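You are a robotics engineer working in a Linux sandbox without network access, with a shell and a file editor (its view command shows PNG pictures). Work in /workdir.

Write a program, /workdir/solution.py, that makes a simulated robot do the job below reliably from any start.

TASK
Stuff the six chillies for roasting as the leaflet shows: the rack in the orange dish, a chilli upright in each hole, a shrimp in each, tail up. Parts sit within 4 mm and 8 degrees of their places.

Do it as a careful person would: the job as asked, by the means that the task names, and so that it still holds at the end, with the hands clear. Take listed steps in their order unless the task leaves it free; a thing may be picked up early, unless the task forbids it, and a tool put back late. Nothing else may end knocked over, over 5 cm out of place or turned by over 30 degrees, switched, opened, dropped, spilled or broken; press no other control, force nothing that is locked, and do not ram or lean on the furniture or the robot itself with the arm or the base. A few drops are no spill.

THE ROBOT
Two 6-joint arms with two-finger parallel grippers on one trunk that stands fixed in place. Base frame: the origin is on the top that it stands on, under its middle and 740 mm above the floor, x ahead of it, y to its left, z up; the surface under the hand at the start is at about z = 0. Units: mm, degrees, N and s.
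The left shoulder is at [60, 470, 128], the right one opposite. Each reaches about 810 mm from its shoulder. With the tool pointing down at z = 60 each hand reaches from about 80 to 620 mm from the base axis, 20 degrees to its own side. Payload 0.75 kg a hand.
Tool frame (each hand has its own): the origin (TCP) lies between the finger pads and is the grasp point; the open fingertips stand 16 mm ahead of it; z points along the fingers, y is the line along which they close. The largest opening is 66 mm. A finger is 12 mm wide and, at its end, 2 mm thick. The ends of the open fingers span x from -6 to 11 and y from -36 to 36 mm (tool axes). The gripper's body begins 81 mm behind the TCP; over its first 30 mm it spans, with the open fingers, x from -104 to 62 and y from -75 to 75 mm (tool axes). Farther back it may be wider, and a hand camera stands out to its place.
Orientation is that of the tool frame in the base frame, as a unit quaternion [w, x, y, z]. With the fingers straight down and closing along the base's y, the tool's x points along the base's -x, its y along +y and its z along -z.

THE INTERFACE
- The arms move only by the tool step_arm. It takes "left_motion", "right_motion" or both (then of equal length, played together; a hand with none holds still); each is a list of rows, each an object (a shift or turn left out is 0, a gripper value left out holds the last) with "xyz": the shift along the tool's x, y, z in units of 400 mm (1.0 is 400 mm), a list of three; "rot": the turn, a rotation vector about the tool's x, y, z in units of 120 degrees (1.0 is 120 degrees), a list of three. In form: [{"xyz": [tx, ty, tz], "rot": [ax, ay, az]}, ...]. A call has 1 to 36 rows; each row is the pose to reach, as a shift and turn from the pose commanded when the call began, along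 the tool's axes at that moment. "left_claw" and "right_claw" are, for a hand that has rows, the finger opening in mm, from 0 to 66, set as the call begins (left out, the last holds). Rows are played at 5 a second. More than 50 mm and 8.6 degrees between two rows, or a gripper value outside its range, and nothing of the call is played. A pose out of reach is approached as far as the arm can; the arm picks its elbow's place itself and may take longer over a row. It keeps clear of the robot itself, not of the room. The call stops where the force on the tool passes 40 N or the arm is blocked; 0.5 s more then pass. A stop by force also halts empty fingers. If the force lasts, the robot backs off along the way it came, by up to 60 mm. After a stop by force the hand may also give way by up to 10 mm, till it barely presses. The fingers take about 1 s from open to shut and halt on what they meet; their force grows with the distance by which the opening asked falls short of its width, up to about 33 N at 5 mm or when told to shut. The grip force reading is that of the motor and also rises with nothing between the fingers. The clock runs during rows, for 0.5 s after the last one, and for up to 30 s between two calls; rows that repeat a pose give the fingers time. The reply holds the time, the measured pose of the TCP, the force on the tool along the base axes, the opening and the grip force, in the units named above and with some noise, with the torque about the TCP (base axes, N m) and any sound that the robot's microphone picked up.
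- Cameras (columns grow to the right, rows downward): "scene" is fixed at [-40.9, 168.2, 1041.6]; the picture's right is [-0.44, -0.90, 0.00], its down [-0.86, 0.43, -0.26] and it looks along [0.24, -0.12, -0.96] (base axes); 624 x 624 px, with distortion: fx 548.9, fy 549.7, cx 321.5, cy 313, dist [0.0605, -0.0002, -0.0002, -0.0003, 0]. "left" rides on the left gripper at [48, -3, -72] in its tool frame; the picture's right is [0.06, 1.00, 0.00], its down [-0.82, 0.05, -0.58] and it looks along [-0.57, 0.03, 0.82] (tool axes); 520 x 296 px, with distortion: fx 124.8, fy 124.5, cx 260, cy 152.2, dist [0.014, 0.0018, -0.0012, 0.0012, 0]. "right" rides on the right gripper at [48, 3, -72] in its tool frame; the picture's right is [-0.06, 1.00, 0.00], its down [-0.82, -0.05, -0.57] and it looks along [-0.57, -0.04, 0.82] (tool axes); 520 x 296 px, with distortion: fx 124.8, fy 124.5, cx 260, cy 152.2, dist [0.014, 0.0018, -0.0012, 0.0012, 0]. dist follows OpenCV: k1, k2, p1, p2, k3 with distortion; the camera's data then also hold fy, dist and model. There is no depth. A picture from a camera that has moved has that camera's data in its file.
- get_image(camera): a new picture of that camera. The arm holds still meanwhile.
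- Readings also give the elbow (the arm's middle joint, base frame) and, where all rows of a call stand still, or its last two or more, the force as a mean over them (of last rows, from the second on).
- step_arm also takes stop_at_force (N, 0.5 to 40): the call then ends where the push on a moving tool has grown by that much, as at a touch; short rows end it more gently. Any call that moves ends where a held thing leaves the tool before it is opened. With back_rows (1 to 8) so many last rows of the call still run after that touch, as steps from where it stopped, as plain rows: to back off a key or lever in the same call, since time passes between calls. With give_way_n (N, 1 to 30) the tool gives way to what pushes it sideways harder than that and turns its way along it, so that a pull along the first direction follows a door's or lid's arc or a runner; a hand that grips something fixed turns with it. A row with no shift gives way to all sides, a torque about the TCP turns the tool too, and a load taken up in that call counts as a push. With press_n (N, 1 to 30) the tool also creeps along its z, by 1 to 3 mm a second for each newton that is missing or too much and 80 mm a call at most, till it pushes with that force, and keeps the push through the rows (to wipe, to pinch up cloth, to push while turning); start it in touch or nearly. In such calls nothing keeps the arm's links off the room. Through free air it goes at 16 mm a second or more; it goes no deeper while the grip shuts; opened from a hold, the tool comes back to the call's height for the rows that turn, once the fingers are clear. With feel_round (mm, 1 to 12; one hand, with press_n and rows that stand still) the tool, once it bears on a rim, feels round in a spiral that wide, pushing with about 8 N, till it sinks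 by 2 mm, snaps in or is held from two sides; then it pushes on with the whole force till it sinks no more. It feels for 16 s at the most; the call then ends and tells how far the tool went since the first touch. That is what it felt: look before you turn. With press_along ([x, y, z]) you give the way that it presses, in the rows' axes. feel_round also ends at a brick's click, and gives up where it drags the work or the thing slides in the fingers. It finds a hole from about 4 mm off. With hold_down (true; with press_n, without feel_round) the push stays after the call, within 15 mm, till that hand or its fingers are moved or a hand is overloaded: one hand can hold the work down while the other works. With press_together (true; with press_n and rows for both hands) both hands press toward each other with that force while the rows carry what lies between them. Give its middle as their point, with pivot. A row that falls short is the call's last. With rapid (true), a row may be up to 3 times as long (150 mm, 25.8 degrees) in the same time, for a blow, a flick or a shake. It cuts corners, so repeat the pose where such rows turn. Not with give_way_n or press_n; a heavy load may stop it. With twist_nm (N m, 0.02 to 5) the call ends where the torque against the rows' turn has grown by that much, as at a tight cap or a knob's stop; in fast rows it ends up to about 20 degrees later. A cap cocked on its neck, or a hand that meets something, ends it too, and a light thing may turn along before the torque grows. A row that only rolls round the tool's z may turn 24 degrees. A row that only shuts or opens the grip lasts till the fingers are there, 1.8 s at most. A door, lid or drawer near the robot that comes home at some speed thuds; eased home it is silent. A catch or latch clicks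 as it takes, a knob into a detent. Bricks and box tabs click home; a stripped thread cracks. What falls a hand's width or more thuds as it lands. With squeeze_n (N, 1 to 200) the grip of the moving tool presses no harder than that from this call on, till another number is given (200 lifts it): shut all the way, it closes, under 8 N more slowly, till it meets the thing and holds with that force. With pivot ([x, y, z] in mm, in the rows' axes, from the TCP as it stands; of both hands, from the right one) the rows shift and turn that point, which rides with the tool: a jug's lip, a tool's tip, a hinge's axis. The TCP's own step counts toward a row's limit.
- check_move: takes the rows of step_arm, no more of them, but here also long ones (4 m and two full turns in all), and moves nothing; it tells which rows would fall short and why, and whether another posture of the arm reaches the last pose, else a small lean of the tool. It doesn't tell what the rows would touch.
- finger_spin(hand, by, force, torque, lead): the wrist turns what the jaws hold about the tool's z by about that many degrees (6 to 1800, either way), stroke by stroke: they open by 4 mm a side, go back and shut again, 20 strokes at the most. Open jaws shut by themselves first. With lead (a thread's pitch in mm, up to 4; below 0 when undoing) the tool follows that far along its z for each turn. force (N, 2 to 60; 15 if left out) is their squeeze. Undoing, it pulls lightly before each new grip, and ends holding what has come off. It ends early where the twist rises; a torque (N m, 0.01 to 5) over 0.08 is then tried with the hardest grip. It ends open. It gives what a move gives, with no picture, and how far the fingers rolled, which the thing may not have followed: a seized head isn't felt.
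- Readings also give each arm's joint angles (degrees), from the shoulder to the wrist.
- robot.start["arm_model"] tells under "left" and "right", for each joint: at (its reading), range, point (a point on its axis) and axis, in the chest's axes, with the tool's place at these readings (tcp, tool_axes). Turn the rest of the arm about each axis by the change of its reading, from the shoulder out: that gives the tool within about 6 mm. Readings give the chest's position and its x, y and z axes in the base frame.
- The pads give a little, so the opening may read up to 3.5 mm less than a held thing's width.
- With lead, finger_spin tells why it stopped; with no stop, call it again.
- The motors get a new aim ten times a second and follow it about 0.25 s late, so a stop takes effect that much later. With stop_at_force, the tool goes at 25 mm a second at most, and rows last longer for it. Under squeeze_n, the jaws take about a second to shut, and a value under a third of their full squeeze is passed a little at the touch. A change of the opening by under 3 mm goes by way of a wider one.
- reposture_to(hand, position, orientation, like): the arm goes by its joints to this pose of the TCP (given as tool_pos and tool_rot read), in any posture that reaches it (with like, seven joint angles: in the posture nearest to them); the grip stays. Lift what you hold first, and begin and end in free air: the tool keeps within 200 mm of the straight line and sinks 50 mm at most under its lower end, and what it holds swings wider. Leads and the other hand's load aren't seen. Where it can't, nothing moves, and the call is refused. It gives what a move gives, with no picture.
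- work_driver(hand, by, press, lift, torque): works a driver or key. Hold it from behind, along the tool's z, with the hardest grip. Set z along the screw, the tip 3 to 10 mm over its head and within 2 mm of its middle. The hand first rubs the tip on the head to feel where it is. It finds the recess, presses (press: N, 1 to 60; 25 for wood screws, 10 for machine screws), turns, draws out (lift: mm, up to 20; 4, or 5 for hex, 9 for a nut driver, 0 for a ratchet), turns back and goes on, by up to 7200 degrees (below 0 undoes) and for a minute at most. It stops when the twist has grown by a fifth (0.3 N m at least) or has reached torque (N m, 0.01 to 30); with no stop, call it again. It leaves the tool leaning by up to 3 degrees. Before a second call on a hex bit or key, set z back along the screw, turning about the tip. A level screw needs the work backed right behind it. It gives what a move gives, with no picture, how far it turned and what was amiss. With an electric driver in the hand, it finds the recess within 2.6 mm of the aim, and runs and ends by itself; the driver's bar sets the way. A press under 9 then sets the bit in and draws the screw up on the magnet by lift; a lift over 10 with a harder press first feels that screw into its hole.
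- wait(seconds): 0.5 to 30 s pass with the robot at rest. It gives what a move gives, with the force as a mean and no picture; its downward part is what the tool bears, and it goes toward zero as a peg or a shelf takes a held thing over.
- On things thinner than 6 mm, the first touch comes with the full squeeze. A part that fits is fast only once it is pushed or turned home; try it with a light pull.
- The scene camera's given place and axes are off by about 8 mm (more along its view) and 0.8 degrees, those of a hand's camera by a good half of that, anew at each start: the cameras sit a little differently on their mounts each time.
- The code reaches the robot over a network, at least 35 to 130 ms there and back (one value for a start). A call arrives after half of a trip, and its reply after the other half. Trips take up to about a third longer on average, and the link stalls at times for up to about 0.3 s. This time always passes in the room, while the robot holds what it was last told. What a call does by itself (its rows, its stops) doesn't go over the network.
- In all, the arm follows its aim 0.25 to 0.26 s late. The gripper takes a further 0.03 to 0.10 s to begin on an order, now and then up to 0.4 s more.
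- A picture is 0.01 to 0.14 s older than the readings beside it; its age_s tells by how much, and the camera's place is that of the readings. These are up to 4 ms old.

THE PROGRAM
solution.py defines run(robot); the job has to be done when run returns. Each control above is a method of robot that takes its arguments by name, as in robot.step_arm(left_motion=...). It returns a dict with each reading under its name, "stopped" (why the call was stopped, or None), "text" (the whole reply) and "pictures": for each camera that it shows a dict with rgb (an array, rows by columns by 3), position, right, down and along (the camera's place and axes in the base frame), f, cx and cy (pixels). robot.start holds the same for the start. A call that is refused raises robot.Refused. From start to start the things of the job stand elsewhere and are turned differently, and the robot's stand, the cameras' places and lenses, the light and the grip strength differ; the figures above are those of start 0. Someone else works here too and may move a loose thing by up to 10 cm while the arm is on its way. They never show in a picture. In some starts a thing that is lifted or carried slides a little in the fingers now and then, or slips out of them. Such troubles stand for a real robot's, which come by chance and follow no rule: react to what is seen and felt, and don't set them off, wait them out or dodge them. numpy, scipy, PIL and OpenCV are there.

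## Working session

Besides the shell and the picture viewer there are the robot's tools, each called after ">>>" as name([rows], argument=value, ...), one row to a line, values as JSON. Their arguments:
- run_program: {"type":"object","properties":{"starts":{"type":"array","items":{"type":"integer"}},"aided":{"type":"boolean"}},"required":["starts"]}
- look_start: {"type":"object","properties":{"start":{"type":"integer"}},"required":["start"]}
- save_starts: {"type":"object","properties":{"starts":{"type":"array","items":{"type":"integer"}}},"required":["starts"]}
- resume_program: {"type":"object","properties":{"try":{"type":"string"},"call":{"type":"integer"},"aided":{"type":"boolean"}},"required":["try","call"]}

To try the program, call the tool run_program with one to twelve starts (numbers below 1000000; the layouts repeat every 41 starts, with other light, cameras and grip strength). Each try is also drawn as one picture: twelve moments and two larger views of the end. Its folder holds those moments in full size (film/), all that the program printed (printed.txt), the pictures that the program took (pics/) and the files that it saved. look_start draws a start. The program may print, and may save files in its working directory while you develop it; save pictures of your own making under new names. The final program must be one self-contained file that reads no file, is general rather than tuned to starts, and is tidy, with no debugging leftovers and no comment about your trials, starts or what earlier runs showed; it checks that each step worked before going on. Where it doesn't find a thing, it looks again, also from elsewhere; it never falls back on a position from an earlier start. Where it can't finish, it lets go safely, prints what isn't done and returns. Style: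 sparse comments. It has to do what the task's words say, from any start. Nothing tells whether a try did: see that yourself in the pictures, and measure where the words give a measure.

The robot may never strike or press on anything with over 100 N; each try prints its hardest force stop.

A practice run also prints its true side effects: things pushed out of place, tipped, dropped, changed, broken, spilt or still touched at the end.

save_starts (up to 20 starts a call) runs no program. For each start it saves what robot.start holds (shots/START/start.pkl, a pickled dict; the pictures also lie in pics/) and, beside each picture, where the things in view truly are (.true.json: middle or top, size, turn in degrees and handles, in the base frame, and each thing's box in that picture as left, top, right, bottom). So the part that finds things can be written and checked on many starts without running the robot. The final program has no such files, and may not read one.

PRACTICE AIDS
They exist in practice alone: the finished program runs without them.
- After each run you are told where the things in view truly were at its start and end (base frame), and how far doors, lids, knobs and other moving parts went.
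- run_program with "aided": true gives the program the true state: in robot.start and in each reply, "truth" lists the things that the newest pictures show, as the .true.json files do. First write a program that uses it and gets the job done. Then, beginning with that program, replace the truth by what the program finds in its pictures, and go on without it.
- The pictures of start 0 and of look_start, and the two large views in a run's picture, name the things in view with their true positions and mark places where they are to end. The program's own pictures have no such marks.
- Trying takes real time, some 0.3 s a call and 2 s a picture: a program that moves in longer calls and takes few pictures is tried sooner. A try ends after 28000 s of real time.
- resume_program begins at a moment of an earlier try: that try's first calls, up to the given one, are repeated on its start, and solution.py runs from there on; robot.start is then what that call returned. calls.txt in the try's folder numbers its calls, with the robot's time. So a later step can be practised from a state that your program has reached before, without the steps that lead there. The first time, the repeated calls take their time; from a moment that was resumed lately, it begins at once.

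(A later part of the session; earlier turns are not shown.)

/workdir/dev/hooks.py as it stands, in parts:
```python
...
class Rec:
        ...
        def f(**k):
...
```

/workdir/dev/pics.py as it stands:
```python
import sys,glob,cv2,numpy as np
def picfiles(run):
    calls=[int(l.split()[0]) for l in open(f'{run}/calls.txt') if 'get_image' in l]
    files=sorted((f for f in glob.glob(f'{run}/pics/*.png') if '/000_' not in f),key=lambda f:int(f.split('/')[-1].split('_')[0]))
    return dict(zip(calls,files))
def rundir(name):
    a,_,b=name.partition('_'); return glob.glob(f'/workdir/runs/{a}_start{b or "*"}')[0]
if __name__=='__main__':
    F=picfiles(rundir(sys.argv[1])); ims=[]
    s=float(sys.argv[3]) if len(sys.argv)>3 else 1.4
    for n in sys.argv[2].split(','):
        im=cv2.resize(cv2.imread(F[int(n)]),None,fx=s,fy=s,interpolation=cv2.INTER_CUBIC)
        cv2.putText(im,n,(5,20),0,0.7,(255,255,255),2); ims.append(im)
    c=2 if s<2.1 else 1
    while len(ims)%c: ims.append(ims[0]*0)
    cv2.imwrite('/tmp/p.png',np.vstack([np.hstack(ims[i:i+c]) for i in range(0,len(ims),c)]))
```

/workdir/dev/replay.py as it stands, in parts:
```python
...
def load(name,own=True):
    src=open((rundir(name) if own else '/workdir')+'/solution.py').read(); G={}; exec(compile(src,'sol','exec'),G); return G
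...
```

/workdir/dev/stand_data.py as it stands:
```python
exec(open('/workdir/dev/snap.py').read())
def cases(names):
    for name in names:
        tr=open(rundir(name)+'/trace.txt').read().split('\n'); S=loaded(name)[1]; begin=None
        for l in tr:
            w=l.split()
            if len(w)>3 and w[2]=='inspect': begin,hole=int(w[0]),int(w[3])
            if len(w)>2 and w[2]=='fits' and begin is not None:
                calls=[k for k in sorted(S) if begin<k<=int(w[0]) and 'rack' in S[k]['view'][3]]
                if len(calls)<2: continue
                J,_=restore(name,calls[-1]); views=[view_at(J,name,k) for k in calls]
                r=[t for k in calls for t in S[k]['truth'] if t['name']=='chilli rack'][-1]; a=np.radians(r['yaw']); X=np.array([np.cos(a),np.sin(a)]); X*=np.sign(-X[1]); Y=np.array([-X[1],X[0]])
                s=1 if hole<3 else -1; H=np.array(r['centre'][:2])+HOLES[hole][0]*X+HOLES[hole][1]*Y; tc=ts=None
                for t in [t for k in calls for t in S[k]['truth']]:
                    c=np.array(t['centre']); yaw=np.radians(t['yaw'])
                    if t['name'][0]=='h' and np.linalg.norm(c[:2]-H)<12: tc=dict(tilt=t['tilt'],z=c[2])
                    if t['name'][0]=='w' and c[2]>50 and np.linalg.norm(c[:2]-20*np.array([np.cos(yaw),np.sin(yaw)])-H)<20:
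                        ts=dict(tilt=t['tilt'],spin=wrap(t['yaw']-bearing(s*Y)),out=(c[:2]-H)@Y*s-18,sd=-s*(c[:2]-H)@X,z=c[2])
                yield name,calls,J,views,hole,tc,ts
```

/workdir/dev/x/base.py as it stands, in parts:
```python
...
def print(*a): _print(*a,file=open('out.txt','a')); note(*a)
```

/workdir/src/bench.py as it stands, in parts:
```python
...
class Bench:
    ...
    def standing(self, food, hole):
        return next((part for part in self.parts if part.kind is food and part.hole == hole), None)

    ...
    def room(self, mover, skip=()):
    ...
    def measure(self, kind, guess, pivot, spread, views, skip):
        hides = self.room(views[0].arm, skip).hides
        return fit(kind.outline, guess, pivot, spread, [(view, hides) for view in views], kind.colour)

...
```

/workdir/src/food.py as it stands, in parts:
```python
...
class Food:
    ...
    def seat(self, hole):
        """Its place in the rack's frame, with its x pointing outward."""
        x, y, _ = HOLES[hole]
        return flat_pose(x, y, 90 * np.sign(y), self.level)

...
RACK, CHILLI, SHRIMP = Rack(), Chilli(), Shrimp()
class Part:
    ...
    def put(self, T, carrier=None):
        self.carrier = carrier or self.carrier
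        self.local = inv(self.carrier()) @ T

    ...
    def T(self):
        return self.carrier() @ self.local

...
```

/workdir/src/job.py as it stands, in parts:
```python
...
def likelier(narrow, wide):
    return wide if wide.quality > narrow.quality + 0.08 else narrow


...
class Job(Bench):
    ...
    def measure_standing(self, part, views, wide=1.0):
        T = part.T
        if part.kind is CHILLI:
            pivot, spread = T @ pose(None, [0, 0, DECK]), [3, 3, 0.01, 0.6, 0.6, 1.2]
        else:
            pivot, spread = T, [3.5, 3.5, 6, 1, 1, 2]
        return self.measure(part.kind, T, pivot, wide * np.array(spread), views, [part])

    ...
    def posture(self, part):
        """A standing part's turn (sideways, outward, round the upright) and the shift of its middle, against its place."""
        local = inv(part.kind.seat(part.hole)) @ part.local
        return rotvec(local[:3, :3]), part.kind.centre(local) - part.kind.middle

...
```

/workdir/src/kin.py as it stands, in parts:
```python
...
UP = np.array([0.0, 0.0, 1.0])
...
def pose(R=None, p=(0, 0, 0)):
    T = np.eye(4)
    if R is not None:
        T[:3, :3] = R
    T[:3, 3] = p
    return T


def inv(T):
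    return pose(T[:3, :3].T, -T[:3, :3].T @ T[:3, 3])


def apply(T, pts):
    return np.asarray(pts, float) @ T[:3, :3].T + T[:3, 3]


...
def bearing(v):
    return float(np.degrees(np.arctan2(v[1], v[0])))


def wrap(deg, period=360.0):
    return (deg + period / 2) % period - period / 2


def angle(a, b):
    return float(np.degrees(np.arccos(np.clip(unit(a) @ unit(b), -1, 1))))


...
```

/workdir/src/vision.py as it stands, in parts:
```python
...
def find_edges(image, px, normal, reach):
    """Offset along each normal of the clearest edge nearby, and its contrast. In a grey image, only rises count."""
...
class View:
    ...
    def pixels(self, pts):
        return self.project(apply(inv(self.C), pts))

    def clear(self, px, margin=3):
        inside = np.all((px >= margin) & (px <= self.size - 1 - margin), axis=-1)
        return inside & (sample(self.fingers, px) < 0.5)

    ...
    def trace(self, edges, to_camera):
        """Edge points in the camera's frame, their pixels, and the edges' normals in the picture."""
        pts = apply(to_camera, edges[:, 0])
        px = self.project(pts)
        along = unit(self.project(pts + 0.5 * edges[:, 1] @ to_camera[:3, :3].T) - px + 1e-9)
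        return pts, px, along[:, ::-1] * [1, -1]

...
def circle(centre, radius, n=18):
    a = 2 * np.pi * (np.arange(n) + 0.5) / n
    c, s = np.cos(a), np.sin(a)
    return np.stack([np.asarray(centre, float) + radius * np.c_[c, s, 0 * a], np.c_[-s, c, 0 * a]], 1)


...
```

View /tmp/p.png

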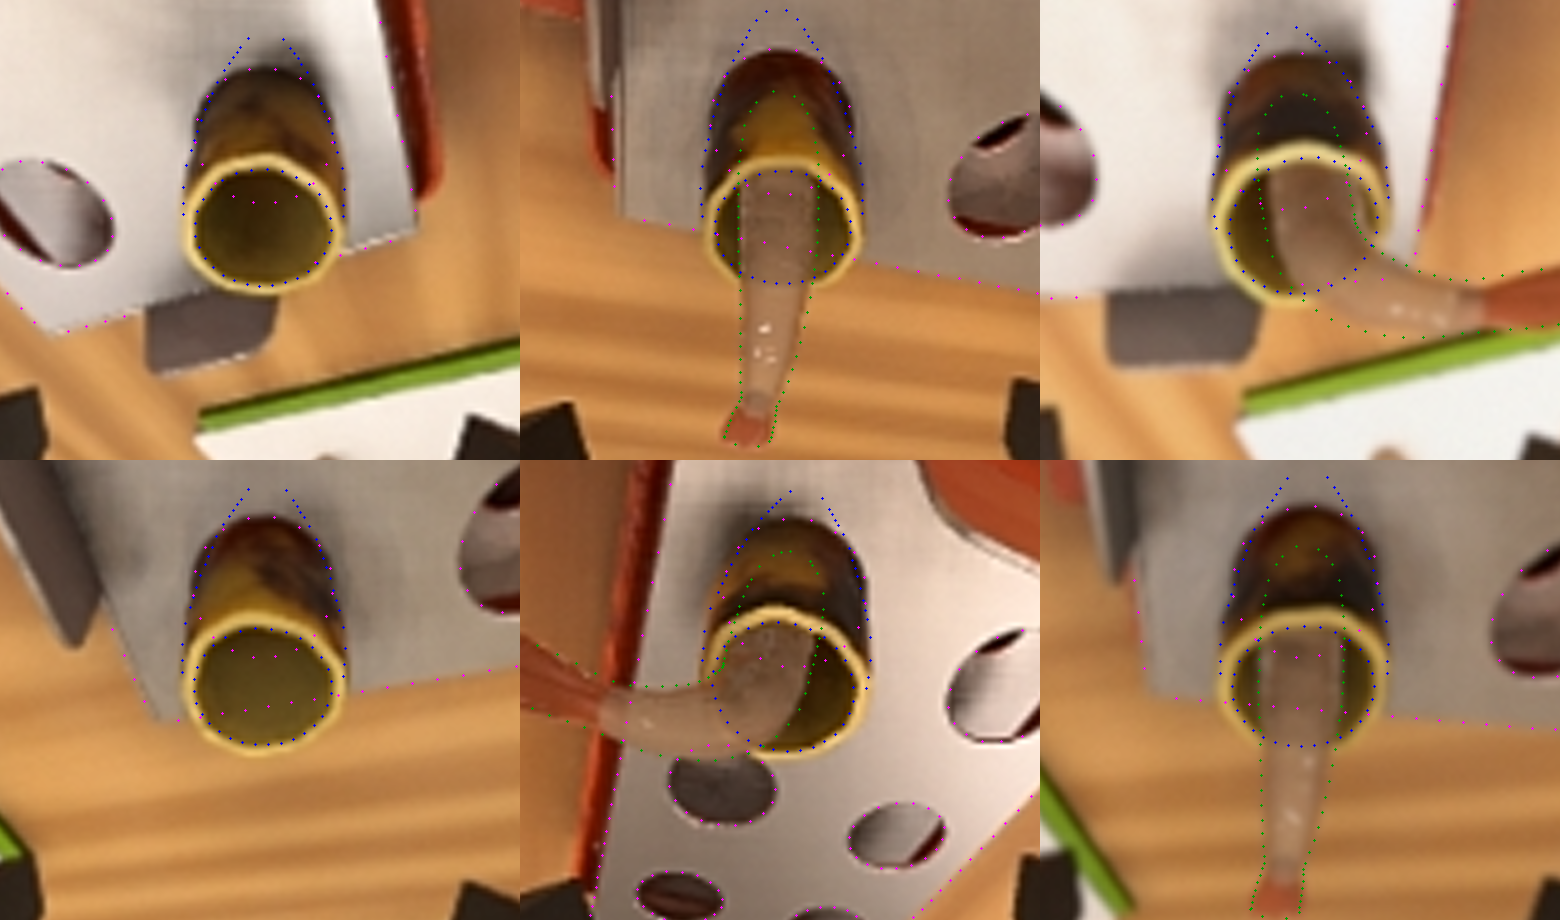

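```bash
cd /workdir; export OMP_NUM_THREADS=1; cat > /tmp/o3.py <<'E'
import sys; sys.path.insert(0,'/workdir/dev')
exec(open('/workdir/dev/stand_data.py').read())
def circ(view,T,hides,r,sign):
    e=circle([0,0,72],r,48)*[[1],[sign]]
    pts,px,n=view.trace(e,inv(view.C)@T)
    ok=view.clear(px,2)&~hides(view.C[:3,3],apply(T,e[:,0]))
    off,con=find_edges(view.glow,px,n,2.0)
    ok&=con>0.07
    # radial mm
    px2=view.pixels(apply(T,circle([0,0,72],r+1,48)[:,0])); g=((px2-px)*n).sum(1)
    d=off/g; a=np.arctan2(e[:,0,1],e[:,0,0]); A=np.c_[np.ones(48),np.cos(a),np.sin(a)]
    w=ok*1.0
    for _ in range(4):
        s=np.linalg.lstsq(A*w[:,None],d*w,rcond=None)[0]; w=ok/np.sqrt(1+((d-A@s)/0.5)**2)
    return np.r_[s[0]+r,s[1:],ok.sum()]
for i,(name,calls,J,views,hole,tc,ts) in enumerate(cases(['024_52','024_3','024_2','024_47','024_7','024_9'])):
    c,s=J.standing(CHILLI,hole),J.standing(SHRIMP,hole)
    if i%3 and s: continue
    for p in (s,c):
        if p: p.put(likelier(*(J.measure_standing(p,views,w) for w in (1,2.5))).T)
    hides=J.room(views[0].arm,[c]).hides
    print(name,views[0].arm.side[0],hole,'S' if s else '-',tc and tc['tilt'],J.posture(c)[0][:2],*[f'in{circ(v,c.T,hides,13.7,-1)} out{circ(v,c.T,hides,16.2,1)}' for v in views[:2]])
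E
python3 /tmp/o3.py
```

```text
024_52 l 2 - 1 [0.11 1.32] in[13.37 -0.23  0.07 48.  ] out[16.47 -0.8   0.15 30.  ] in[13.73  0.1   0.05 48.  ] out[16.14 -0.85  0.09 26.  ]
024_52 r 2 S 2 [-0.33  3.87] in[13.84  0.36 -0.1  36.  ] out[15.91 -0.9   0.03 24.  ] in[13.67  0.08  0.02 32.  ] out[16.84 -0.07  0.76 18.  ]
024_52 r 2 S 6 [0.04 7.77] in[13.83  0.27 -0.16 36.  ] out[15.47 -1.65 -0.01 22.  ] in[13.69  0.09 -0.01 33.  ] out[16.74 -0.12  0.59 21.  ]
024_52 r 2 S 5 [2.66 8.2 ] in[13.86  0.58 -0.5  35.  ] out[15.23 -1.74 -0.26 24.  ] in[13.56  0.03 -0.09 34.  ] out[16.94 -0.16  0.97 19.  ]
024_3 l 2 - 0 [-0.1   0.93] in[13.35 -0.02 -0.17 48.  ] out[16.66 -0.39 -0.27 24.  ] in[13.52  0.06  0.19 48.  ] out[16.97  0.26  0.3  17.  ]
024_3 r 2 S 1 [-1.42 -0.38] in[13.79  0.12  0.12 32.  ] out[17.11  0.92 -0.09 19.  ] in[13.48 -0.03  0.04 35.  ] out[17.47 -1.19  0.69 16.  ]
024_3 l 2 S 2 [0.49 4.23] in[13.41 -0.14 -0.09 34.  ] out[16.43 -0.66  0.04 24.  ] in[13.48 -0.33  0.12 36.  ] out[16.5  -0.87  0.53 17.  ]
024_3 l 2 S 5 [3.43 7.45] in[13.61  0.03 -0.06 35.  ] out[16.39 -0.81  0.5  24.  ] in[13.47  0.15  0.05 37.  ] out[16.72 -0.65  1.01 15.  ]
024_2 l 2 - 0 [-0.82  1.42] in[13.43 -0.19  0.07 48.  ] out[16.2  -0.77  0.22 32.  ] in[13.75  0.14  0.1  48.  ] out[16.17 -0.36  0.13 25.  ]
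024_2 r 2 S 0 [-0.84  1.72] in[13.67 -0.1  -0.23 33.  ] out[14.99 -2.17 -0.86 19.  ] in[13.42  0.   -0.23 35.  ] out[16.67 -0.16  0.32 15.  ]
024_2 l 2 S 4 [2.35 4.6 ] in[13.55 -0.26 -0.01 33.  ] out[16.46 -0.66 -0.16 31.  ] in[13.67 -0.04 -0.07 36.  ] out[16.58 -0.02 -0.23 20.  ]
024_2 l 2 S 4 [-2.47  4.13] in[13.51 -0.28  0.04 32.  ] out[16.28 -0.85  0.07 29.  ] in[13.9   0.4   0.06 36.  ] out[15.8  -0.78 -0.26 22.  ]
024_47 l 2 - 2 [1.08 0.3 ] in[13.14 -0.47 -0.06 48.  ] out[16.68 -1.27  0.07 23.  ] in[13.4  -0.01  0.29 48.  ] out[16.37 -0.78 -0.34 16.  ]
024_47 l 2 S 1 [1.51 3.3 ] in[13.08 -0.65  0.18 34.  ] out[16.7  -1.36  0.11 23.  ] in[13.46 -0.17  0.46 36.  ] out[16.5  -0.57 -0.15 17.  ]
024_47 l 2 S 5 [4.2  7.34] in[13.33 -0.42 -0.22 33.  ] out[16.8  -1.31  0.19 23.  ] in[13.34 -0.25  0.26 36.  ] out[16.9  -0.35  0.03 16.  ]
024_47 l 2 S 5 [-1.88  7.84] in[13.05 -0.87 -0.07 32.  ] out[16.5  -1.61  0.04 23.  ] in[13.4  -0.25  0.33 36.  ] out[17.35 -0.04 -0.44 16.  ]
024_7 l 2 - 0 [1.4  1.25] in[13.51 -0.21 -0.12 48.  ] out[16.62 -0.96 -0.04 30.  ] in[13.66  0.07  0.09 48.  ] out[16.9   0.15  0.02 24.  ]
024_7 r 2 S 1 [-2.22  2.73] in[13.58  0.19 -0.11 34.  ] out[17.13  0.45 -0.86 20.  ] in[13.43  0.16 -0.23 35.  ] out[17.55 -0.46  0.74 18.  ]
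024_7 r 2 S 5 [0.21 6.41] in[13.63  0.12 -0.07 35.  ] out[15.95 -1.14 -0.58 18.  ] in[13.51  0.01 -0.07 33.  ] out[17.1  -0.48  0.71 24.  ]
024_7 r 2 S 4 [-1.57  6.22] in[13.57  0.21 -0.1  36.  ] out[16.78 -0.3  -0.66 19.  ] in[13.55  0.13 -0.09 34.  ] out[17.11 -0.48  0.54 21.  ]
024_9 l 2 - 0 [ 1.7  -1.11] in[13.71 -0.11 -0.01 48.  ] out[17.   -0.37 -0.38 34.  ] in[13.57  0.2  -0.12 48.  ] out[17.24  1.38  0.21 25.  ]
024_9 r 2 S 4 [-4.63  4.47] in[13.6   0.1   0.14 34.  ] out[16.84  0.01 -0.29 20.  ] in[13.47  0.16  0.2  35.  ] out[17.01 -0.89  0.3  16.  ]
024_9 r 2 S 3 [-0.36  4.94] in[13.49 -0.15 -0.19 36.  ] out[16.86 -0.   -0.15 22.  ] in[13.47 -0.3   0.17 33.  ] out[17.13 -1.24  0.55 15.  ]
024_9 r 2 S 3 [0.89 4.6 ] in[13.5  -0.09 -0.19 35.  ] out[16.73 -0.14 -0.21 22.  ] in[13.42 -0.23  0.29 32.  ] out[16.87 -1.09  0.32 15.  ]
```

```bash
cd /workdir; export OMP_NUM_THREADS=1; python3 - <<'E'
import re
s=open('dev/stand_data.py').read()
s=s.replace("tc=dict(tilt=t['tilt'],z=c[2])","tc=dict(tilt=t['tilt'],z=c[2],out=(c[:2]-H)@Y*s,sd=-s*(c[:2]-H)@X,size=t['size'])")
open('dev/stand_data.py','w').write(s)
E
cat > /tmp/o4.py <<'E'
import sys; sys.path.insert(0,'/workdir/dev')
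exec(open('/workdir/dev/stand_data.py').read())
R=[]
for i,(name,calls,J,views,hole,tc,ts) in enumerate(cases(['024_52','024_3','024_2','024_47','024_7','024_9'])):
    c,s=J.standing(CHILLI,hole),J.standing(SHRIMP,hole)
    if not tc: continue
    for p in (s,c):
        if p: p.put(likelier(*(J.measure_standing(p,views,w) for w in (1,2.5))).T)
    L=inv(CHILLI.seat(hole))@c.local
    rim=apply(L,[0,0,72])
    R.append([s is not None,tc['tilt'],tc['out'],tc['sd'],rim[0],rim[1],rim[2],views[0].arm.side=='right'])
R=np.array(R,float)
for S in (0,1):
  for lo,hi in ((0,0),(1,1),(2,3),(4,7)):
    m=(R[:,0]==S)&(R[:,1]>=lo)&(R[:,1]<=hi)
    if m.any(): print(S,lo,hi,m.sum(),'tilt,out,sd,rimx,rimy,rimz',R[m,1:7].mean(0),'sd',R[m,1:7].std(0))
print(tc)
E
python3 /tmp/o4.py; python3 -c "
import pickle;L=pickle.load(open('/workdir/runs/024_start9/log.pkl','rb'))
t=[e for e in L if e[0]=='get_image'][-1][2]['truth']
for x in t: print(x)" | cut -c1-260 | head -8
```

```text
0 0 0 4 tilt,out,sd,rimx,rimy,rimz [ 0.    0.44 -0.12  0.35 -0.15 72.17] sd [0.   1.   1.11 0.74 0.82 0.14]
0 1 1 1 tilt,out,sd,rimx,rimy,rimz [ 1.    1.    0.49  1.05  0.32 72.33] sd [0. 0. 0. 0. 0. 0.]
0 2 3 1 tilt,out,sd,rimx,rimy,rimz [ 2.   -0.03  1.5  -0.07 -0.22 71.89] sd [0. 0. 0. 0. 0. 0.]
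1 0 0 4 tilt,out,sd,rimx,rimy,rimz [ 0.    0.99  0.88  1.15  0.93 72.25] sd [0.   0.71 0.43 0.33 0.34 0.19]
1 1 1 12 tilt,out,sd,rimx,rimy,rimz [ 1.    1.28  0.44  1.66  0.61 72.13] sd [0.   0.59 0.67 0.72 0.79 0.24]
1 2 3 13 tilt,out,sd,rimx,rimy,rimz [ 2.31  1.05  0.43  2.41  0.05 72.02] sd [0.46 0.44 0.54 0.61 1.08 0.25]
1 4 7 25 tilt,out,sd,rimx,rimy,rimz [ 4.72  0.78 -0.14  3.83 -0.33 72.12] sd [0.66 0.44 0.52 0.63 1.44 0.24]
{'tilt': 5, 'z': np.float64(40.0), 'out': np.float64(0.05473320739899007), 'sd': np.float64(-0.11236712172650051), 'size': [34.0, 33.0, 72.0]}
{'name': 'roasting dish', 'centre': [211.0, -23.0, 13.0], 'size': [228.0, 134.0, 26.0], 'yaw': -95.0, 'tilt': 0, 'foot_top_z': [0.0, 26.0]}
{'name': 'chilli rack', 'centre': [212.0, -24.0, 39.0], 'size': [186.0, 116.0, 70.0], 'yaw': 86.0, 'tilt': 0, 'foot_top_z': [4.0, 74.0]}
{'name': 'hollow chilli', 'centre': [210.0, 354.0, 21.0], 'size': [34.0, 33.0, 72.0], 'yaw': -159.0, 'tilt': 81, 'foot_top_z': [-6.0, 47.0]}
{'name': 'whole shrimp', 'centre': [261.0, -88.0, 66.0], 'size': [53.0, 17.0, 64.0], 'yaw': -5.0, 'tilt': 11, 'foot_top_z': [30.0, 103.0]}
{'name': 'hollow chilli', 'centre': [187.0, 240.0, 21.0], 'size': [34.0, 33.0, 72.0], 'yaw': -173.0, 'tilt': 81, 'foot_top_z': [-6.0, 47.0]}
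{'name': 'whole shrimp', 'centre': [224.0, -383.0, 16.0], 'size': [53.0, 17.0, 64.0], 'yaw': 165.0, 'tilt': 92, 'foot_top_z': [6.0, 25.0]}
{'name': 'hollow chilli', 'centre': [237.0, -83.0, 40.0], 'size': [34.0, 33.0, 72.0], 'yaw': -131.0, 'tilt': 5, 'foot_top_z': [2.0, 78.0]}
{'name': 'whole shrimp', 'centre': [316.0, -280.0, 16.0], 'size': [53.0, 17.0, 64.0], 'yaw': 162.0, 'tilt': 92, 'foot_top_z': [6.0, 25.0]}
```

```bash
cd /workdir; ls -la v pics | head -70; python3 -c "
import pickle;d=pickle.load(open('dev/leaf.pkl','rb'));print(type(d),len(d)); 
import numpy as np
for x in (d if isinstance(d,(list,tuple)) else d.items()): print(type(x), getattr(x,'shape',None))"
```

```text
pics:
total 8
drwxr-xr-x  2 agent agent 4096 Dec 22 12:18 .
drwxr-xr-x 10 agent agent 4096 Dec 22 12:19 ..

v:
total 12936
drwxr-xr-x  2 agent agent    4096 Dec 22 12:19 .
drwxr-xr-x 10 agent agent    4096 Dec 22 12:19 ..
-rw-r--r--  1 agent agent 2295187 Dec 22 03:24 005_start0.png
-rw-r--r--  1 agent agent 2397559 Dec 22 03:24 005_start3.png
-rw-r--r--  1 agent agent 3231170 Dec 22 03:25 005_start38.png
-rw-r--r--  1 agent agent 2361964 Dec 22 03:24 005_start9.png
-rw-r--r--  1 agent agent   25312 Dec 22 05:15 a.png
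-rw-r--r--  1 agent agent 1067489 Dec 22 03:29 b.png
-rw-r--r--  1 agent agent    3881 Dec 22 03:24 ba0.txt
-rw-r--r--  1 agent agent    5654 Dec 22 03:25 ba38.txt
-rw-r--r--  1 agent agent    3902 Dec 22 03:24 ba9.txt
-rw-r--r--  1 agent agent 1828506 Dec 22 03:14 c.png
<class 'list'> 6
<class 'numpy.ndarray'> (464, 496, 3)
<class 'numpy.ndarray'> (464, 496, 3)
<class 'numpy.ndarray'> (464, 496, 3)
<class 'numpy.ndarray'> (464, 496, 3)
<class 'numpy.ndarray'> (464, 496, 3)
<class 'numpy.ndarray'> (464, 496, 3)
```

```bash
cd /workdir; python3 -c "
import pickle,cv2,numpy as np
d=pickle.load(open('dev/leaf.pkl','rb')); print(d[0].dtype,d[0].max())
m=np.mean(d,0); m=np.clip(m*(255/m.max()),0,255).astype('u1')
cv2.imwrite('/tmp/p.png',cv2.resize(m,None,fx=3,fy=3,interpolation=cv2.INTER_CUBIC))"; grep -l leaf.pkl dev/*.py
```

```text
uint8 255
dev/t.py
```

View /tmp/p.png

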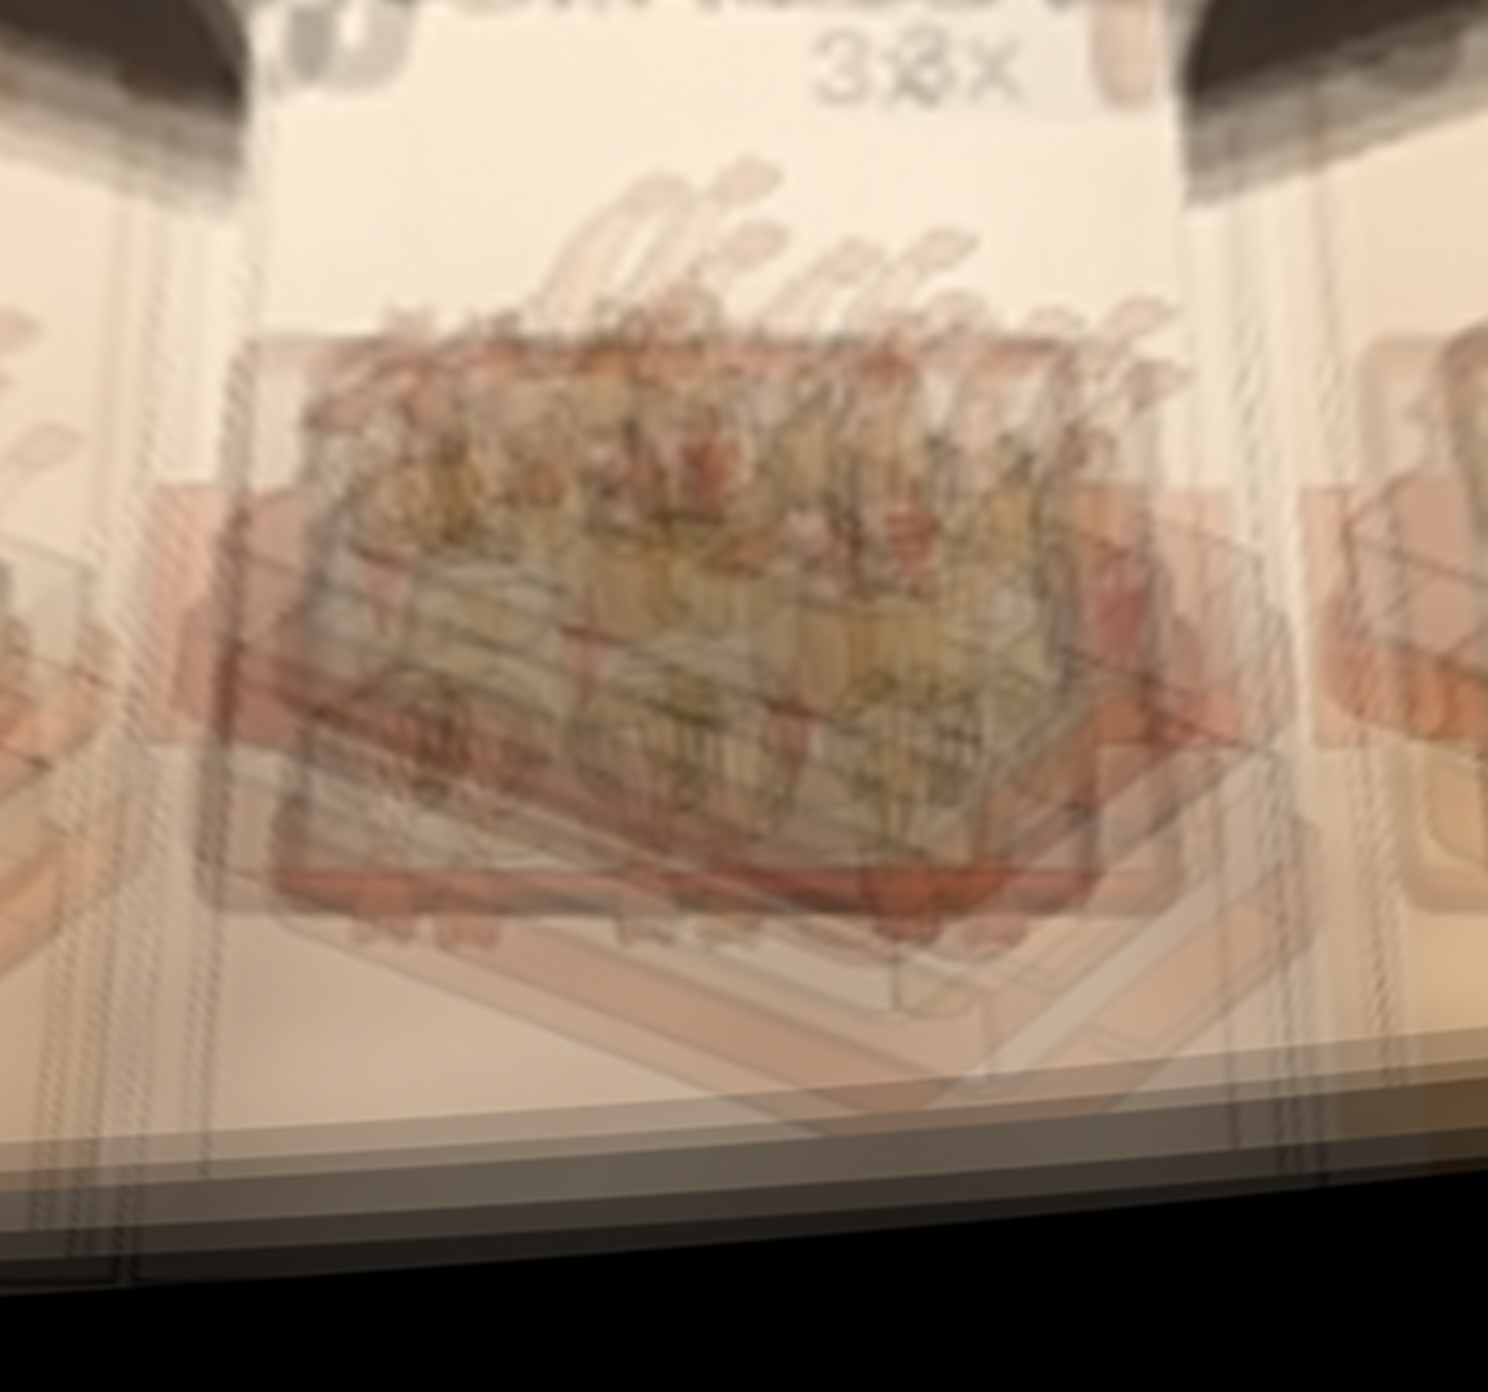

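```bash
cd /workdir; python3 -c "
import pickle,cv2,numpy as np
d=pickle.load(open('dev/leaf.pkl','rb'))
cv2.imwrite('/tmp/p.png',np.vstack([np.hstack(d[:3]),np.hstack(d[3:])]))"
```

```text
(no output)
```

View /tmp/p.png

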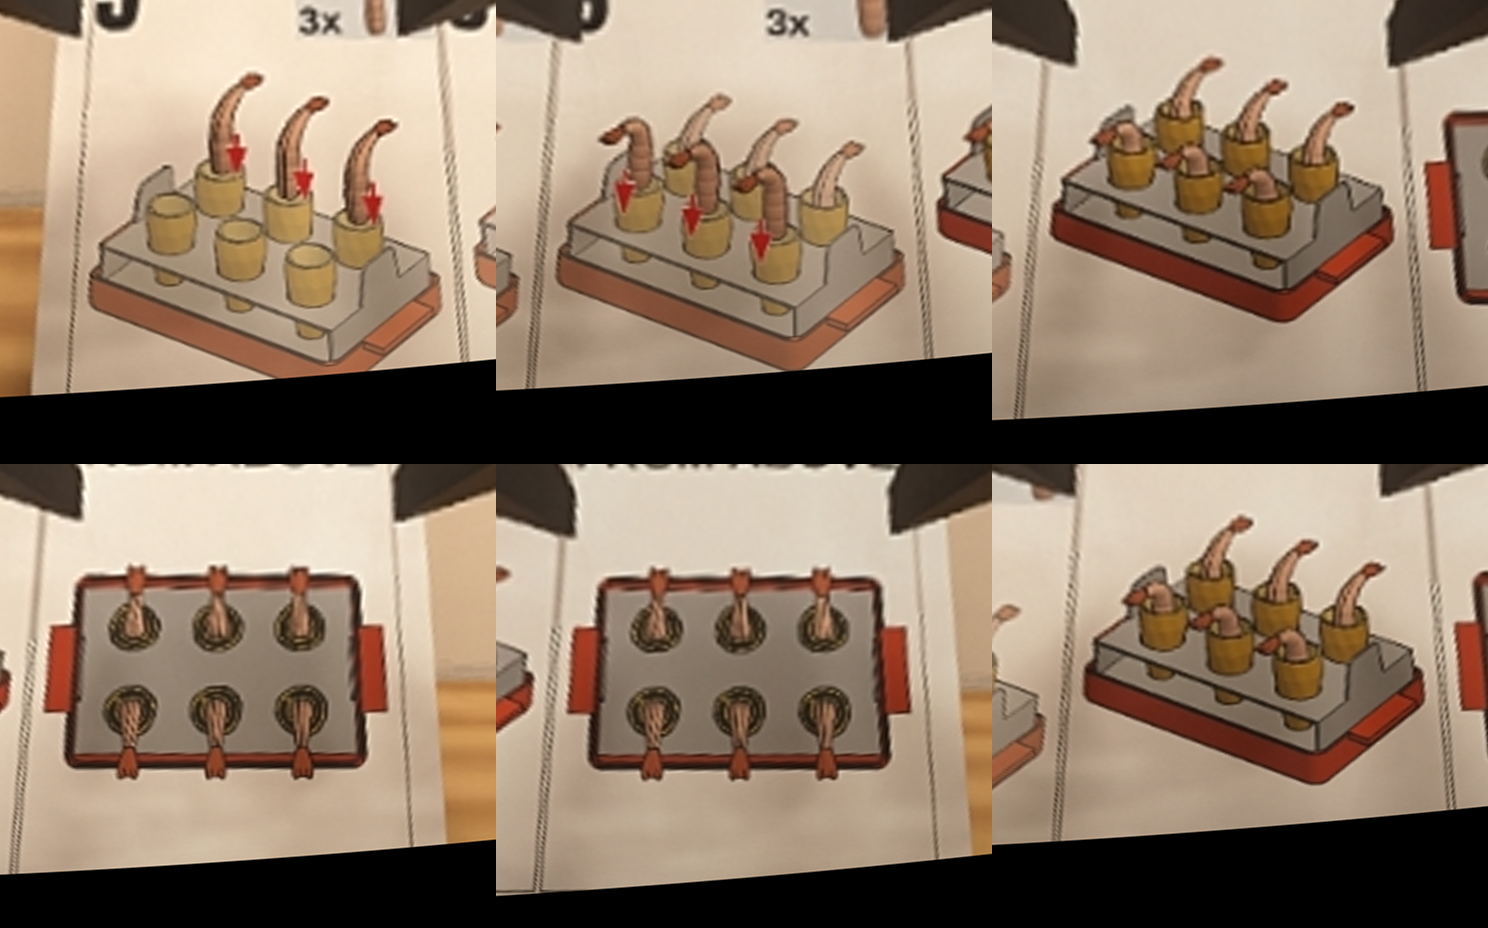

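```bash
cd /workdir; for s in 2 3 47 7 9; do echo == $s; grep -E "^L|straightened|after" runs/024_start$s/out.txt | cut -c1-150 | grep -A2 -E "^L[47]"; done; python3 dev/hist.py 021_17 | cut -c1-400
```

```text
== 2
== 3
== 47
== 7
== 9
021_17
  0 h 223:3 245:5 280:6 310:4 334:2 352:1 370:2 384:3 445:2 479:4 520:3 693:2 757:1
  0 w 334:15/12/z70 352:9/9/z68 370:9/0/z67 384:9/-2/z68 463:10/-1/z67 479:11/-2/z67 520:11/-1/z67 543:12/-1/z66 599:13/-1/z66 615:12/-1/z66 676:13/-1/z66 693:12/-1/z66 737:13/-1/z66 757:12/-1/z67 872:13/-1/z66
  1 h 121:20 157:22 174:20 191:0 411:1 430:2 445:4 463:2 479:4 575:5 615:4 757:3
  1 w 411:10/-4/z69 430:9/-3/z67 445:9/-5/z69 463:12/0/z67 479:15/-5/z66 503:15/-4/z66 520:16/-4/z65 575:17/-4/z65 615:16/-4/z65 643:17/-4/z65 757:16/-4/z65
  2 h 95:5 121:6 157:5 174:6 245:5 280:6 445:5 479:2 503:4 520:3 543:4 557:2 575:0
  2 w 503:15/3/z72 520:17/-15/z69 543:16/-2/z65 557:13/-2/z67 575:12/-2/z67 643:13/-2/z66 676:13/-1/z66 693:12/-1/z66 771:12/0/z66 854:13/0/z66
  3 h 310:3 445:5 615:4 628:0 643:4 659:5 676:2 693:4 757:5 854:4
  3 w 628:7/0/z68 643:10/1/z68 659:15/1/z66 676:13/-15/z66 693:13/-2/z66 757:14/-2/z66 820:14/-1/z66
  4 h 280:4 310:5 445:6 615:5 676:1 693:0 719:4 737:2 757:3 820:5 854:4
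  4 w 719:14/-171/z70 737:11/-12/z67 757:14/0/z66 771:11/2/z67 820:17/1/z65 854:16/1/z65 870:17/1/z65
  5 h 245:0 479:1 520:0 575:1 599:0 820:4 836:5 854:3 870:2
  5 w 599:15/-143/z75 820:11/-19/z68 836:12/1/z66 854:9/-1/z68 870:8/-1/z68
```

```bash
cd /workdir; for s in 2 3 47 7 9; do echo == $s; grep -E "^L|straightened" runs/024_start$s/out.txt | cut -c1-110|paste -sd' ' | cut -c1-600; done; grep -E "straighten|stands" runs/021_start17/trace.txt | cut -c1-200 | sed -n 1,50p
```

```text
== 2
L0 dx0 lean0 h1   straightened  C t1 z40 | S t9 spin5 out5.9 sd-3.8 z68 est [-2.2  3.  -0. ] LNone dx3 lean0 h1 LNone dx0 lean-4 h0 LNone dx0 lean0 h-5 L0 dx4 lean2 h-3   straightened  C t4 z40 | S t12 spin0 out5.0 sd-2.9 z67 est [-2.5  4.1 -0. ] LNone dx2 lean0 h-12
== 3
L0 dx0 lean0 h1   straightened  C t1 z40 | S t14 spin-4 out-2.4 sd-2.7 z74 est [-1.4 -0.4 -0. ] LNone dx3 lean0 h1 LNone dx0 lean-4 h0 LNone dx0 lean0 h-5 L0 dx4 lean2 h-3   straightened  C t1 z40 | S t10 spin-1 out4.7 sd0.6 z67 est [ 1.5  3.5 -0. ] LNone dx2 lean0 h-12
== 47
L0 dx0 lean0 h1   straightened  C t2 z40 | S t6 spin5 out5.0 sd-0.9 z69 est [ 3.   2.3 -0. ] LNone dx3 lean0 h1 LNone dx0 lean-4 h0 LNone dx0 lean0 h-5 L0 dx4 lean2 h-3   straightened  C t3 z40 | S t11 spin-1 out6.0 sd-1.9 z67 est [-0.8  4.1 -0. ] LNone dx2 lean0 h-12
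== 7
L0 dx0 lean0 h1   straightened  C t1 z40 | S t10 spin-2 out4.1 sd-4.1 z70 est [-2.2  2.7 -0. ] LNone dx3 lean0 h1 LNone dx0 lean-4 h0 LNone dx0 lean0 h-5 L0 dx4 lean2 h-3   straightened  C t0 z40 | S t11 spin2 out4.0 sd-1.1 z67 est [-1.2  2.1 -0. ] LNone dx2 lean0 h-12
== 9
L0 dx0 lean0 h1   straightened  C t1 z40 | S t5 spin6 out4.9 sd-3.3 z69 est [-1.9  2.8 -0. ] LNone dx3 lean0 h1 LNone dx0 lean-4 h0 LNone dx0 lean0 h-5 L0 dx4 lean2 h-3   straightened  C t3 z40 | S t15 spin3 out6.1 sd-0.4 z66 est [ 0.9  4.6 -0. ] LNone dx2 lean0 h-12
  97   186s  stands chilli [248.9  21.6  41.3] err [-1.1  2.6  1.3] tilt 5.9/5 yaw 3/-54.0 posture [-0.  -5.9 -0. ] [-0.8  0.4  1.2]
 123   234s  stands chilli [243.8  77.9  45.7] err [-0.2 -0.1 -6.3] tilt 18.8/20 yaw 5/-52.0 posture [-14.  -12.6  -0.5] [-3.5  1.9  5.2]
 123   234s  straighten <chilli 1 [242.   79.7  53.2]>
 143   269s  stands chilli [242.5  78.9  52.5] err [-0.5  1.9  0.5] tilt 21.2/20 yaw 5/-55.0 posture [-10.6 -18.3  -0.4] [-5.4  2.6 12. ]
 143   269s  straighten <chilli 1 [240.   80.2  60. ]>
 159   300s  stands chilli [246.   76.8  39.9] err [  3.   -1.2 -12.1] tilt 17.2/22 yaw 4/-59.0 posture [-13.4 -10.7  -0.5] [-1.   0.7 -0.5]
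 159   300s  straighten <chilli 1 [244.4  78.6  47.5]>
 176   330s  stands chilli [243.2  78.5  53.5] err [0.2 3.5 1.5] tilt 22.4/20 yaw 3/-58.0 posture [  1.2 -22.4   0. ] [-5.1  0.4 12.9]
 176   330s  straighten <chilli 1 [240.2  78.1  60.9]>
 193   361s  stands chilli [245.4  78.6  41.2] err [-1.6  2.6  1.2] tilt 1.2/0 yaw 4/-66.0 posture [ 1.2 -0.1  0. ] [0.1 0.4 1.2]
 225   412s  stands chilli [241.6 135.5  41.3] err [-1.4  1.5  1.3] tilt 2.9/3 yaw 4/178.0 posture [ 1.9 -2.1  0.1] [-0.2  0.   1.2]
 251   473s  stands chilli [190.2  18.   40.5] err [-2.8  4.   0.5] tilt 2.1/0 yaw -176/-54.0 posture [-1.6 -1.3 -0.1] [0.3 0.  0.5]
 282   530s  stands chilli [186.8  75.   40.9] err [-1.2  2.   0.9] tilt 4.7/4 yaw -176/-46.0 posture [ 2.2 -4.1  0.1] [ 0.1 -0.8  0.9]
 312   581s  stands chilli [183.1 131.7  40.7] err [-0.9  2.7  0.7] tilt 3.5/3 yaw -176/-25.0 posture [ 0.3 -3.4  0. ] [ 0.2 -0.3  0.7]
 336   628s  stands chilli [241.4 134.9  41. ] err [-1.6  0.9  1. ] tilt 3.4/2 yaw 4/-179.0 posture [-3.4 -0.   0. ] [-0.2  0.4  1. ]
 336   628s  stands shrimp [259.  147.8  70.2] err [-2.   2.8  0.2] tilt 10.7/15 yaw 18/16.0 posture [-10.6   1.5  14.2] [ 0.2 11.7  0.7]
 354   670s  stands chilli [241.3 135.4  41.7] err [-1.7  2.4  1.7] tilt 2.8/1 yaw 4/-172.0 posture [ 0.8  2.7 -0.1] [0.1 0.4 1.7]
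 354   670s  stands shrimp [262.2 141.9  69.9] err [-1.8  2.9  1.9] tilt 7.8/9 yaw 13/13.0 posture [-4.6  6.3  9.6] [3.  5.6 0.4]
 372   703s  stands chilli [241.3 135.9  41.9] err [-1.7  2.9  1.9] tilt 3.4/2 yaw 4/-174.0 posture [ 1.6  2.9 -0.1] [0.3 0.7 1.9]
 372   703s  stands shrimp [264.2 136.7  69.8] err [-1.8  2.7  2.8] tilt 8.5/9 yaw 4/4.0 posture [0.4 8.5 0.1] [4.8 0.3 0.3]
 372   703s  straighten <chilli 0 [241.7 135.7  49.9]>
 386   732s  stands chilli [241.5 135.4  41.3] err [-2.5  1.4  1.3] tilt 2.7/3 yaw 4/-175.0 posture [-2.4  1.2 -0.1] [0.3 0.7 1.3]
 386   732s  stands shrimp [263.5 138.7  70.5] err [-1.5  2.7  2.5] tilt 7.7/9 yaw 2/2.0 posture [-3.4  6.9 -1.1] [4.3 2.4 1. ]
 413   782s  stands chilli [245.   78.2  41.1] err [-3.   1.2  1.1] tilt 2.0/1 yaw 4/-66.0 posture [-0.9  1.9  0.1] [0.3 0.4 1.1]
 413   782s  stands shrimp [266.5  83.2  69. ] err [-2.5  3.2 -0. ] tilt 9.1/10 yaw 2/0.0 posture [-6.4  6.4 -1.8] [ 3.8  3.9 -0.5]
 432   820s  stands chilli [245.   78.7  41.9] err [-2.   2.7  1.9] tilt 4.0/2 yaw 4/-65.0 posture [ 2.6  3.1 -0. ] [0.5 0.4 1.9]
 432   820s  stands shrimp [267.8  77.7  70. ] err [-2.2  2.7  3. ] tilt 7.8/9 yaw 1/1.0 posture [ 1.5  7.7 -2.3] [ 4.8 -1.7  0.5]
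 432   820s  straighten <chilli 1 [245.5  78.3  49.9]>
 449   852s  stands chilli [245.1  78.1  40.4] err [-2.9  2.1  0.4] tilt 3.5/4 yaw 4/-66.0 posture [-3.4  0.9 -0.1] [0.3 0.5 0.4]
 449   852s  stands shrimp [266.5  80.9  67.7] err [-2.5  1.9 -1.3] tilt 8.4/9 yaw 0/-1.0 posture [-4.7  6.9 -3.1] [ 3.7  1.6 -1.8]
 465   882s  stands chilli [245.   78.6  41.7] err [-3.   3.6  1.7] tilt 3.1/2 yaw 3/-65.0 posture [ 1.4  2.7 -0.2] [0.5 0.4 1.7]
 465   882s  stands shrimp [266.9  81.   67.7] err [-3.1  3.   0.7] tilt 7.0/12 yaw 8/4.0 posture [-0.6  6.9  4.5] [ 4.1  1.6 -1.8]
 483   916s  stands chilli [244.8  79.4  42. ] err [-4.2  2.4  2. ] tilt 5.4/4 yaw 3/-64.0 posture [-1.9  5.  -0.1] [0.7 1.6 2. ]
 483   916s  stands shrimp [268.1  81.5  67.3] err [-2.9  1.5  1.3] tilt 10.3/15 yaw 1/-1.0 posture [-3.4  9.8 -2. ] [ 5.4  2.  -2.2]
 505   963s  stands chilli [248.4  21.2  40.8] err [-4.6  0.2  0.8] tilt 4.8/4 yaw 3/-51.0 posture [-4.8  0.2 -0.2] [-0.1  0.7  0.8]
 505   963s  stands shrimp [266.7  31.4  71.6] err [-3.3  1.4 -0.4] tilt 13.3/15 yaw 7/7.0 posture [-13.1  -2.6   3.4] [0.8 9.1 2.1]
 524  1006s  stands chilli [248.3  21.5  41. ] err [-4.7  1.5  1. ] tilt 5.8/3 yaw 3/-65.0 posture [-2.6  5.2 -0.5] [0.5 0.8 1. ]
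 524  1006s  stands shrimp [271.8  23.4  66.8] err [-3.2  2.4 -2.2] tilt 16.8/17 yaw -11/-11.0 posture [-13.8   9.7 -13.8] [ 5.3  0.7 -2.7]
 545  1041s  stands chilli [248.3  22.   41.5] err [-4.7  2.   1.5] tilt 6.0/4 yaw 3/-67.0 posture [-1.   6.  -0.5] [0.6 1.  1.5]
 545  1041s  stands shrimp [271.5  24.6  66.5] err [-4.5  2.6  1.5] tilt 10.5/16 yaw 4/2.0 posture [-2.6 10.2  0.5] [ 5.2  1.9 -3. ]
 545  1041s  straighten <chilli 2 [249.1  22.2  49.5]>
 561  1070s  stands chilli [248.7  21.3  40.3] err [-5.3  1.3  0.3] tilt 3.7/2 yaw 4/-68.0 posture [-2.4  2.9 -0.1] [0.6 0.4 0.3]
 561  1070s  stands shrimp [271.4  24.3  64.5] err [-2.6  2.3 -2.5] tilt 11.6/13 yaw 2/2.0 posture [-4.  10.9 -1.3] [ 5.   1.7 -5. ]
 561  1070s  straighten <chilli 2 [249.1  21.6  48.3]>
 579  1101s  stands chilli [248.8  21.4  40.8] err [-5.2  2.4  0.8] tilt 3.2/0 yaw 4/-68.0 posture [1.3 2.9 0. ] [0.6 0.  0.8]
 579  1101s  stands shrimp [271.4  22.8  64. ] err [-3.6  2.8 -3. ] tilt 11.2/12 yaw 2/2.0 posture [-2.1 11.  -1.5] [ 4.9  0.2 -5.5]
 605  1160s  stands chilli [189.9  16.7  41.2] err [-4.1  1.7  1.2] tilt 0.6/0 yaw -176/-54.0 posture [ 0.5 -0.3 -0.1] [0.9 0.5 1.2]
 605  1160s  stands shrimp [200.4  26.   75.5] err [-3.6  2.   0.5] tilt 15.0/15 yaw 42/41.0 posture [ -17.9   -8.  -140.3] [-28.1  -7.9   6. ]
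 630  1208s  stands chilli [183.  131.7  40.9] err [-2.   2.7  0.9] tilt 2.2/0 yaw -176/-23.0 posture [-1.6  1.6 -0. ] [ 0.7 -0.3  0.9]
 630  1208s  stands shrimp [160.7 129.9  68.8] err [-3.3  1.9  0.8] tilt 7.1/7 yaw -176/-176.0 posture [-0.2  7.1  0.3] [ 4.9 -0.2 -0.7]
```

```bash
cd /workdir; export OMP_NUM_THREADS=1; cat > /tmp/o5.py <<'E'
import sys; sys.path.insert(0,'/workdir/dev')
exec(open('/workdir/dev/stand_data.py').read())
C=[c for c in cases(['024_52','024_3','024_2','024_47','024_7','024_9']) if c[6] and c[2].standing(SHRIMP,c[4])]
def ev(label,f):
    R=[]
    for name,calls,J,views,hole,tc,ts in C:
        s=J.standing(SHRIMP,hole); keep=s.local
        r=f(J,s,views); s.put(r.T)
        (a,b,c),sh=J.posture(s); L=inv(SHRIMP.seat(hole))@s.local
        R.append([ts['tilt'],angle(L[:3,2],UP)-ts['tilt'],wrap(bearing(L[:3,0])-ts['spin']),sh[0]-ts['out'],sh[1]-ts['sd'],sh[2]+69.5-ts['z'],r.quality,views[0].arm.side=='right'])
        s.local=keep
    R=np.array(R); print(label,len(R),'tilt spin out sd z q: mean',R[:,1:7].mean(0),'sd',R[:,1:7].std(0),'slope',np.polyfit(R[:,0],R[:,1],1),'by arm',R[R[:,7]==0,1].mean().round(1),R[R[:,7]==1,1].mean().round(1))
    return R
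ev('old',lambda J,s,v:likelier(*(J.measure_standing(s,v,w) for w in (1,2.5))))
for sp in ([3,5,6,1.5,1.5,0.7],[5,8,6,3,3,2],[4,6,6,2,2,1]):
    ev(str(sp),lambda J,s,v:J.measure(SHRIMP,s.T,s.T@pose(None,[0,0,38]),np.array(sp,float),v,[s]))
E
python3 /tmp/o5.py
```

```text
old 54 tilt spin out sd z q: mean [ 0.03  0.01 -0.32  0.03 -0.19  0.83] sd [1.81 1.04 0.6  0.78 0.38 0.06] slope [-0.46  4.95] by arm 0.6 -0.4
[3, 5, 6, 1.5, 1.5, 0.7] 54 tilt spin out sd z q: mean [-1.5   0.37  0.09 -0.39 -0.55  0.77] sd [3.19 2.68 1.43 1.53 1.02 0.18] slope [-0.52  3.97] by arm -0.2 -2.4
[5, 8, 6, 3, 3, 2] 54 tilt spin out sd z q: mean [-0.5  -0.22 -0.02 -0.14 -0.28  0.83] sd [1.35 0.94 0.78 0.88 0.59 0.06] slope [-0.26  2.29] by arm 0.0 -0.9
[4, 6, 6, 2, 2, 1] 54 tilt spin out sd z q: mean [-1.08  0.2   0.09 -0.38 -0.31  0.81] sd [2.54 2.69 1.03 0.93 0.43 0.12] slope [-0.4   3.19] by arm -0.3 -1.6
```

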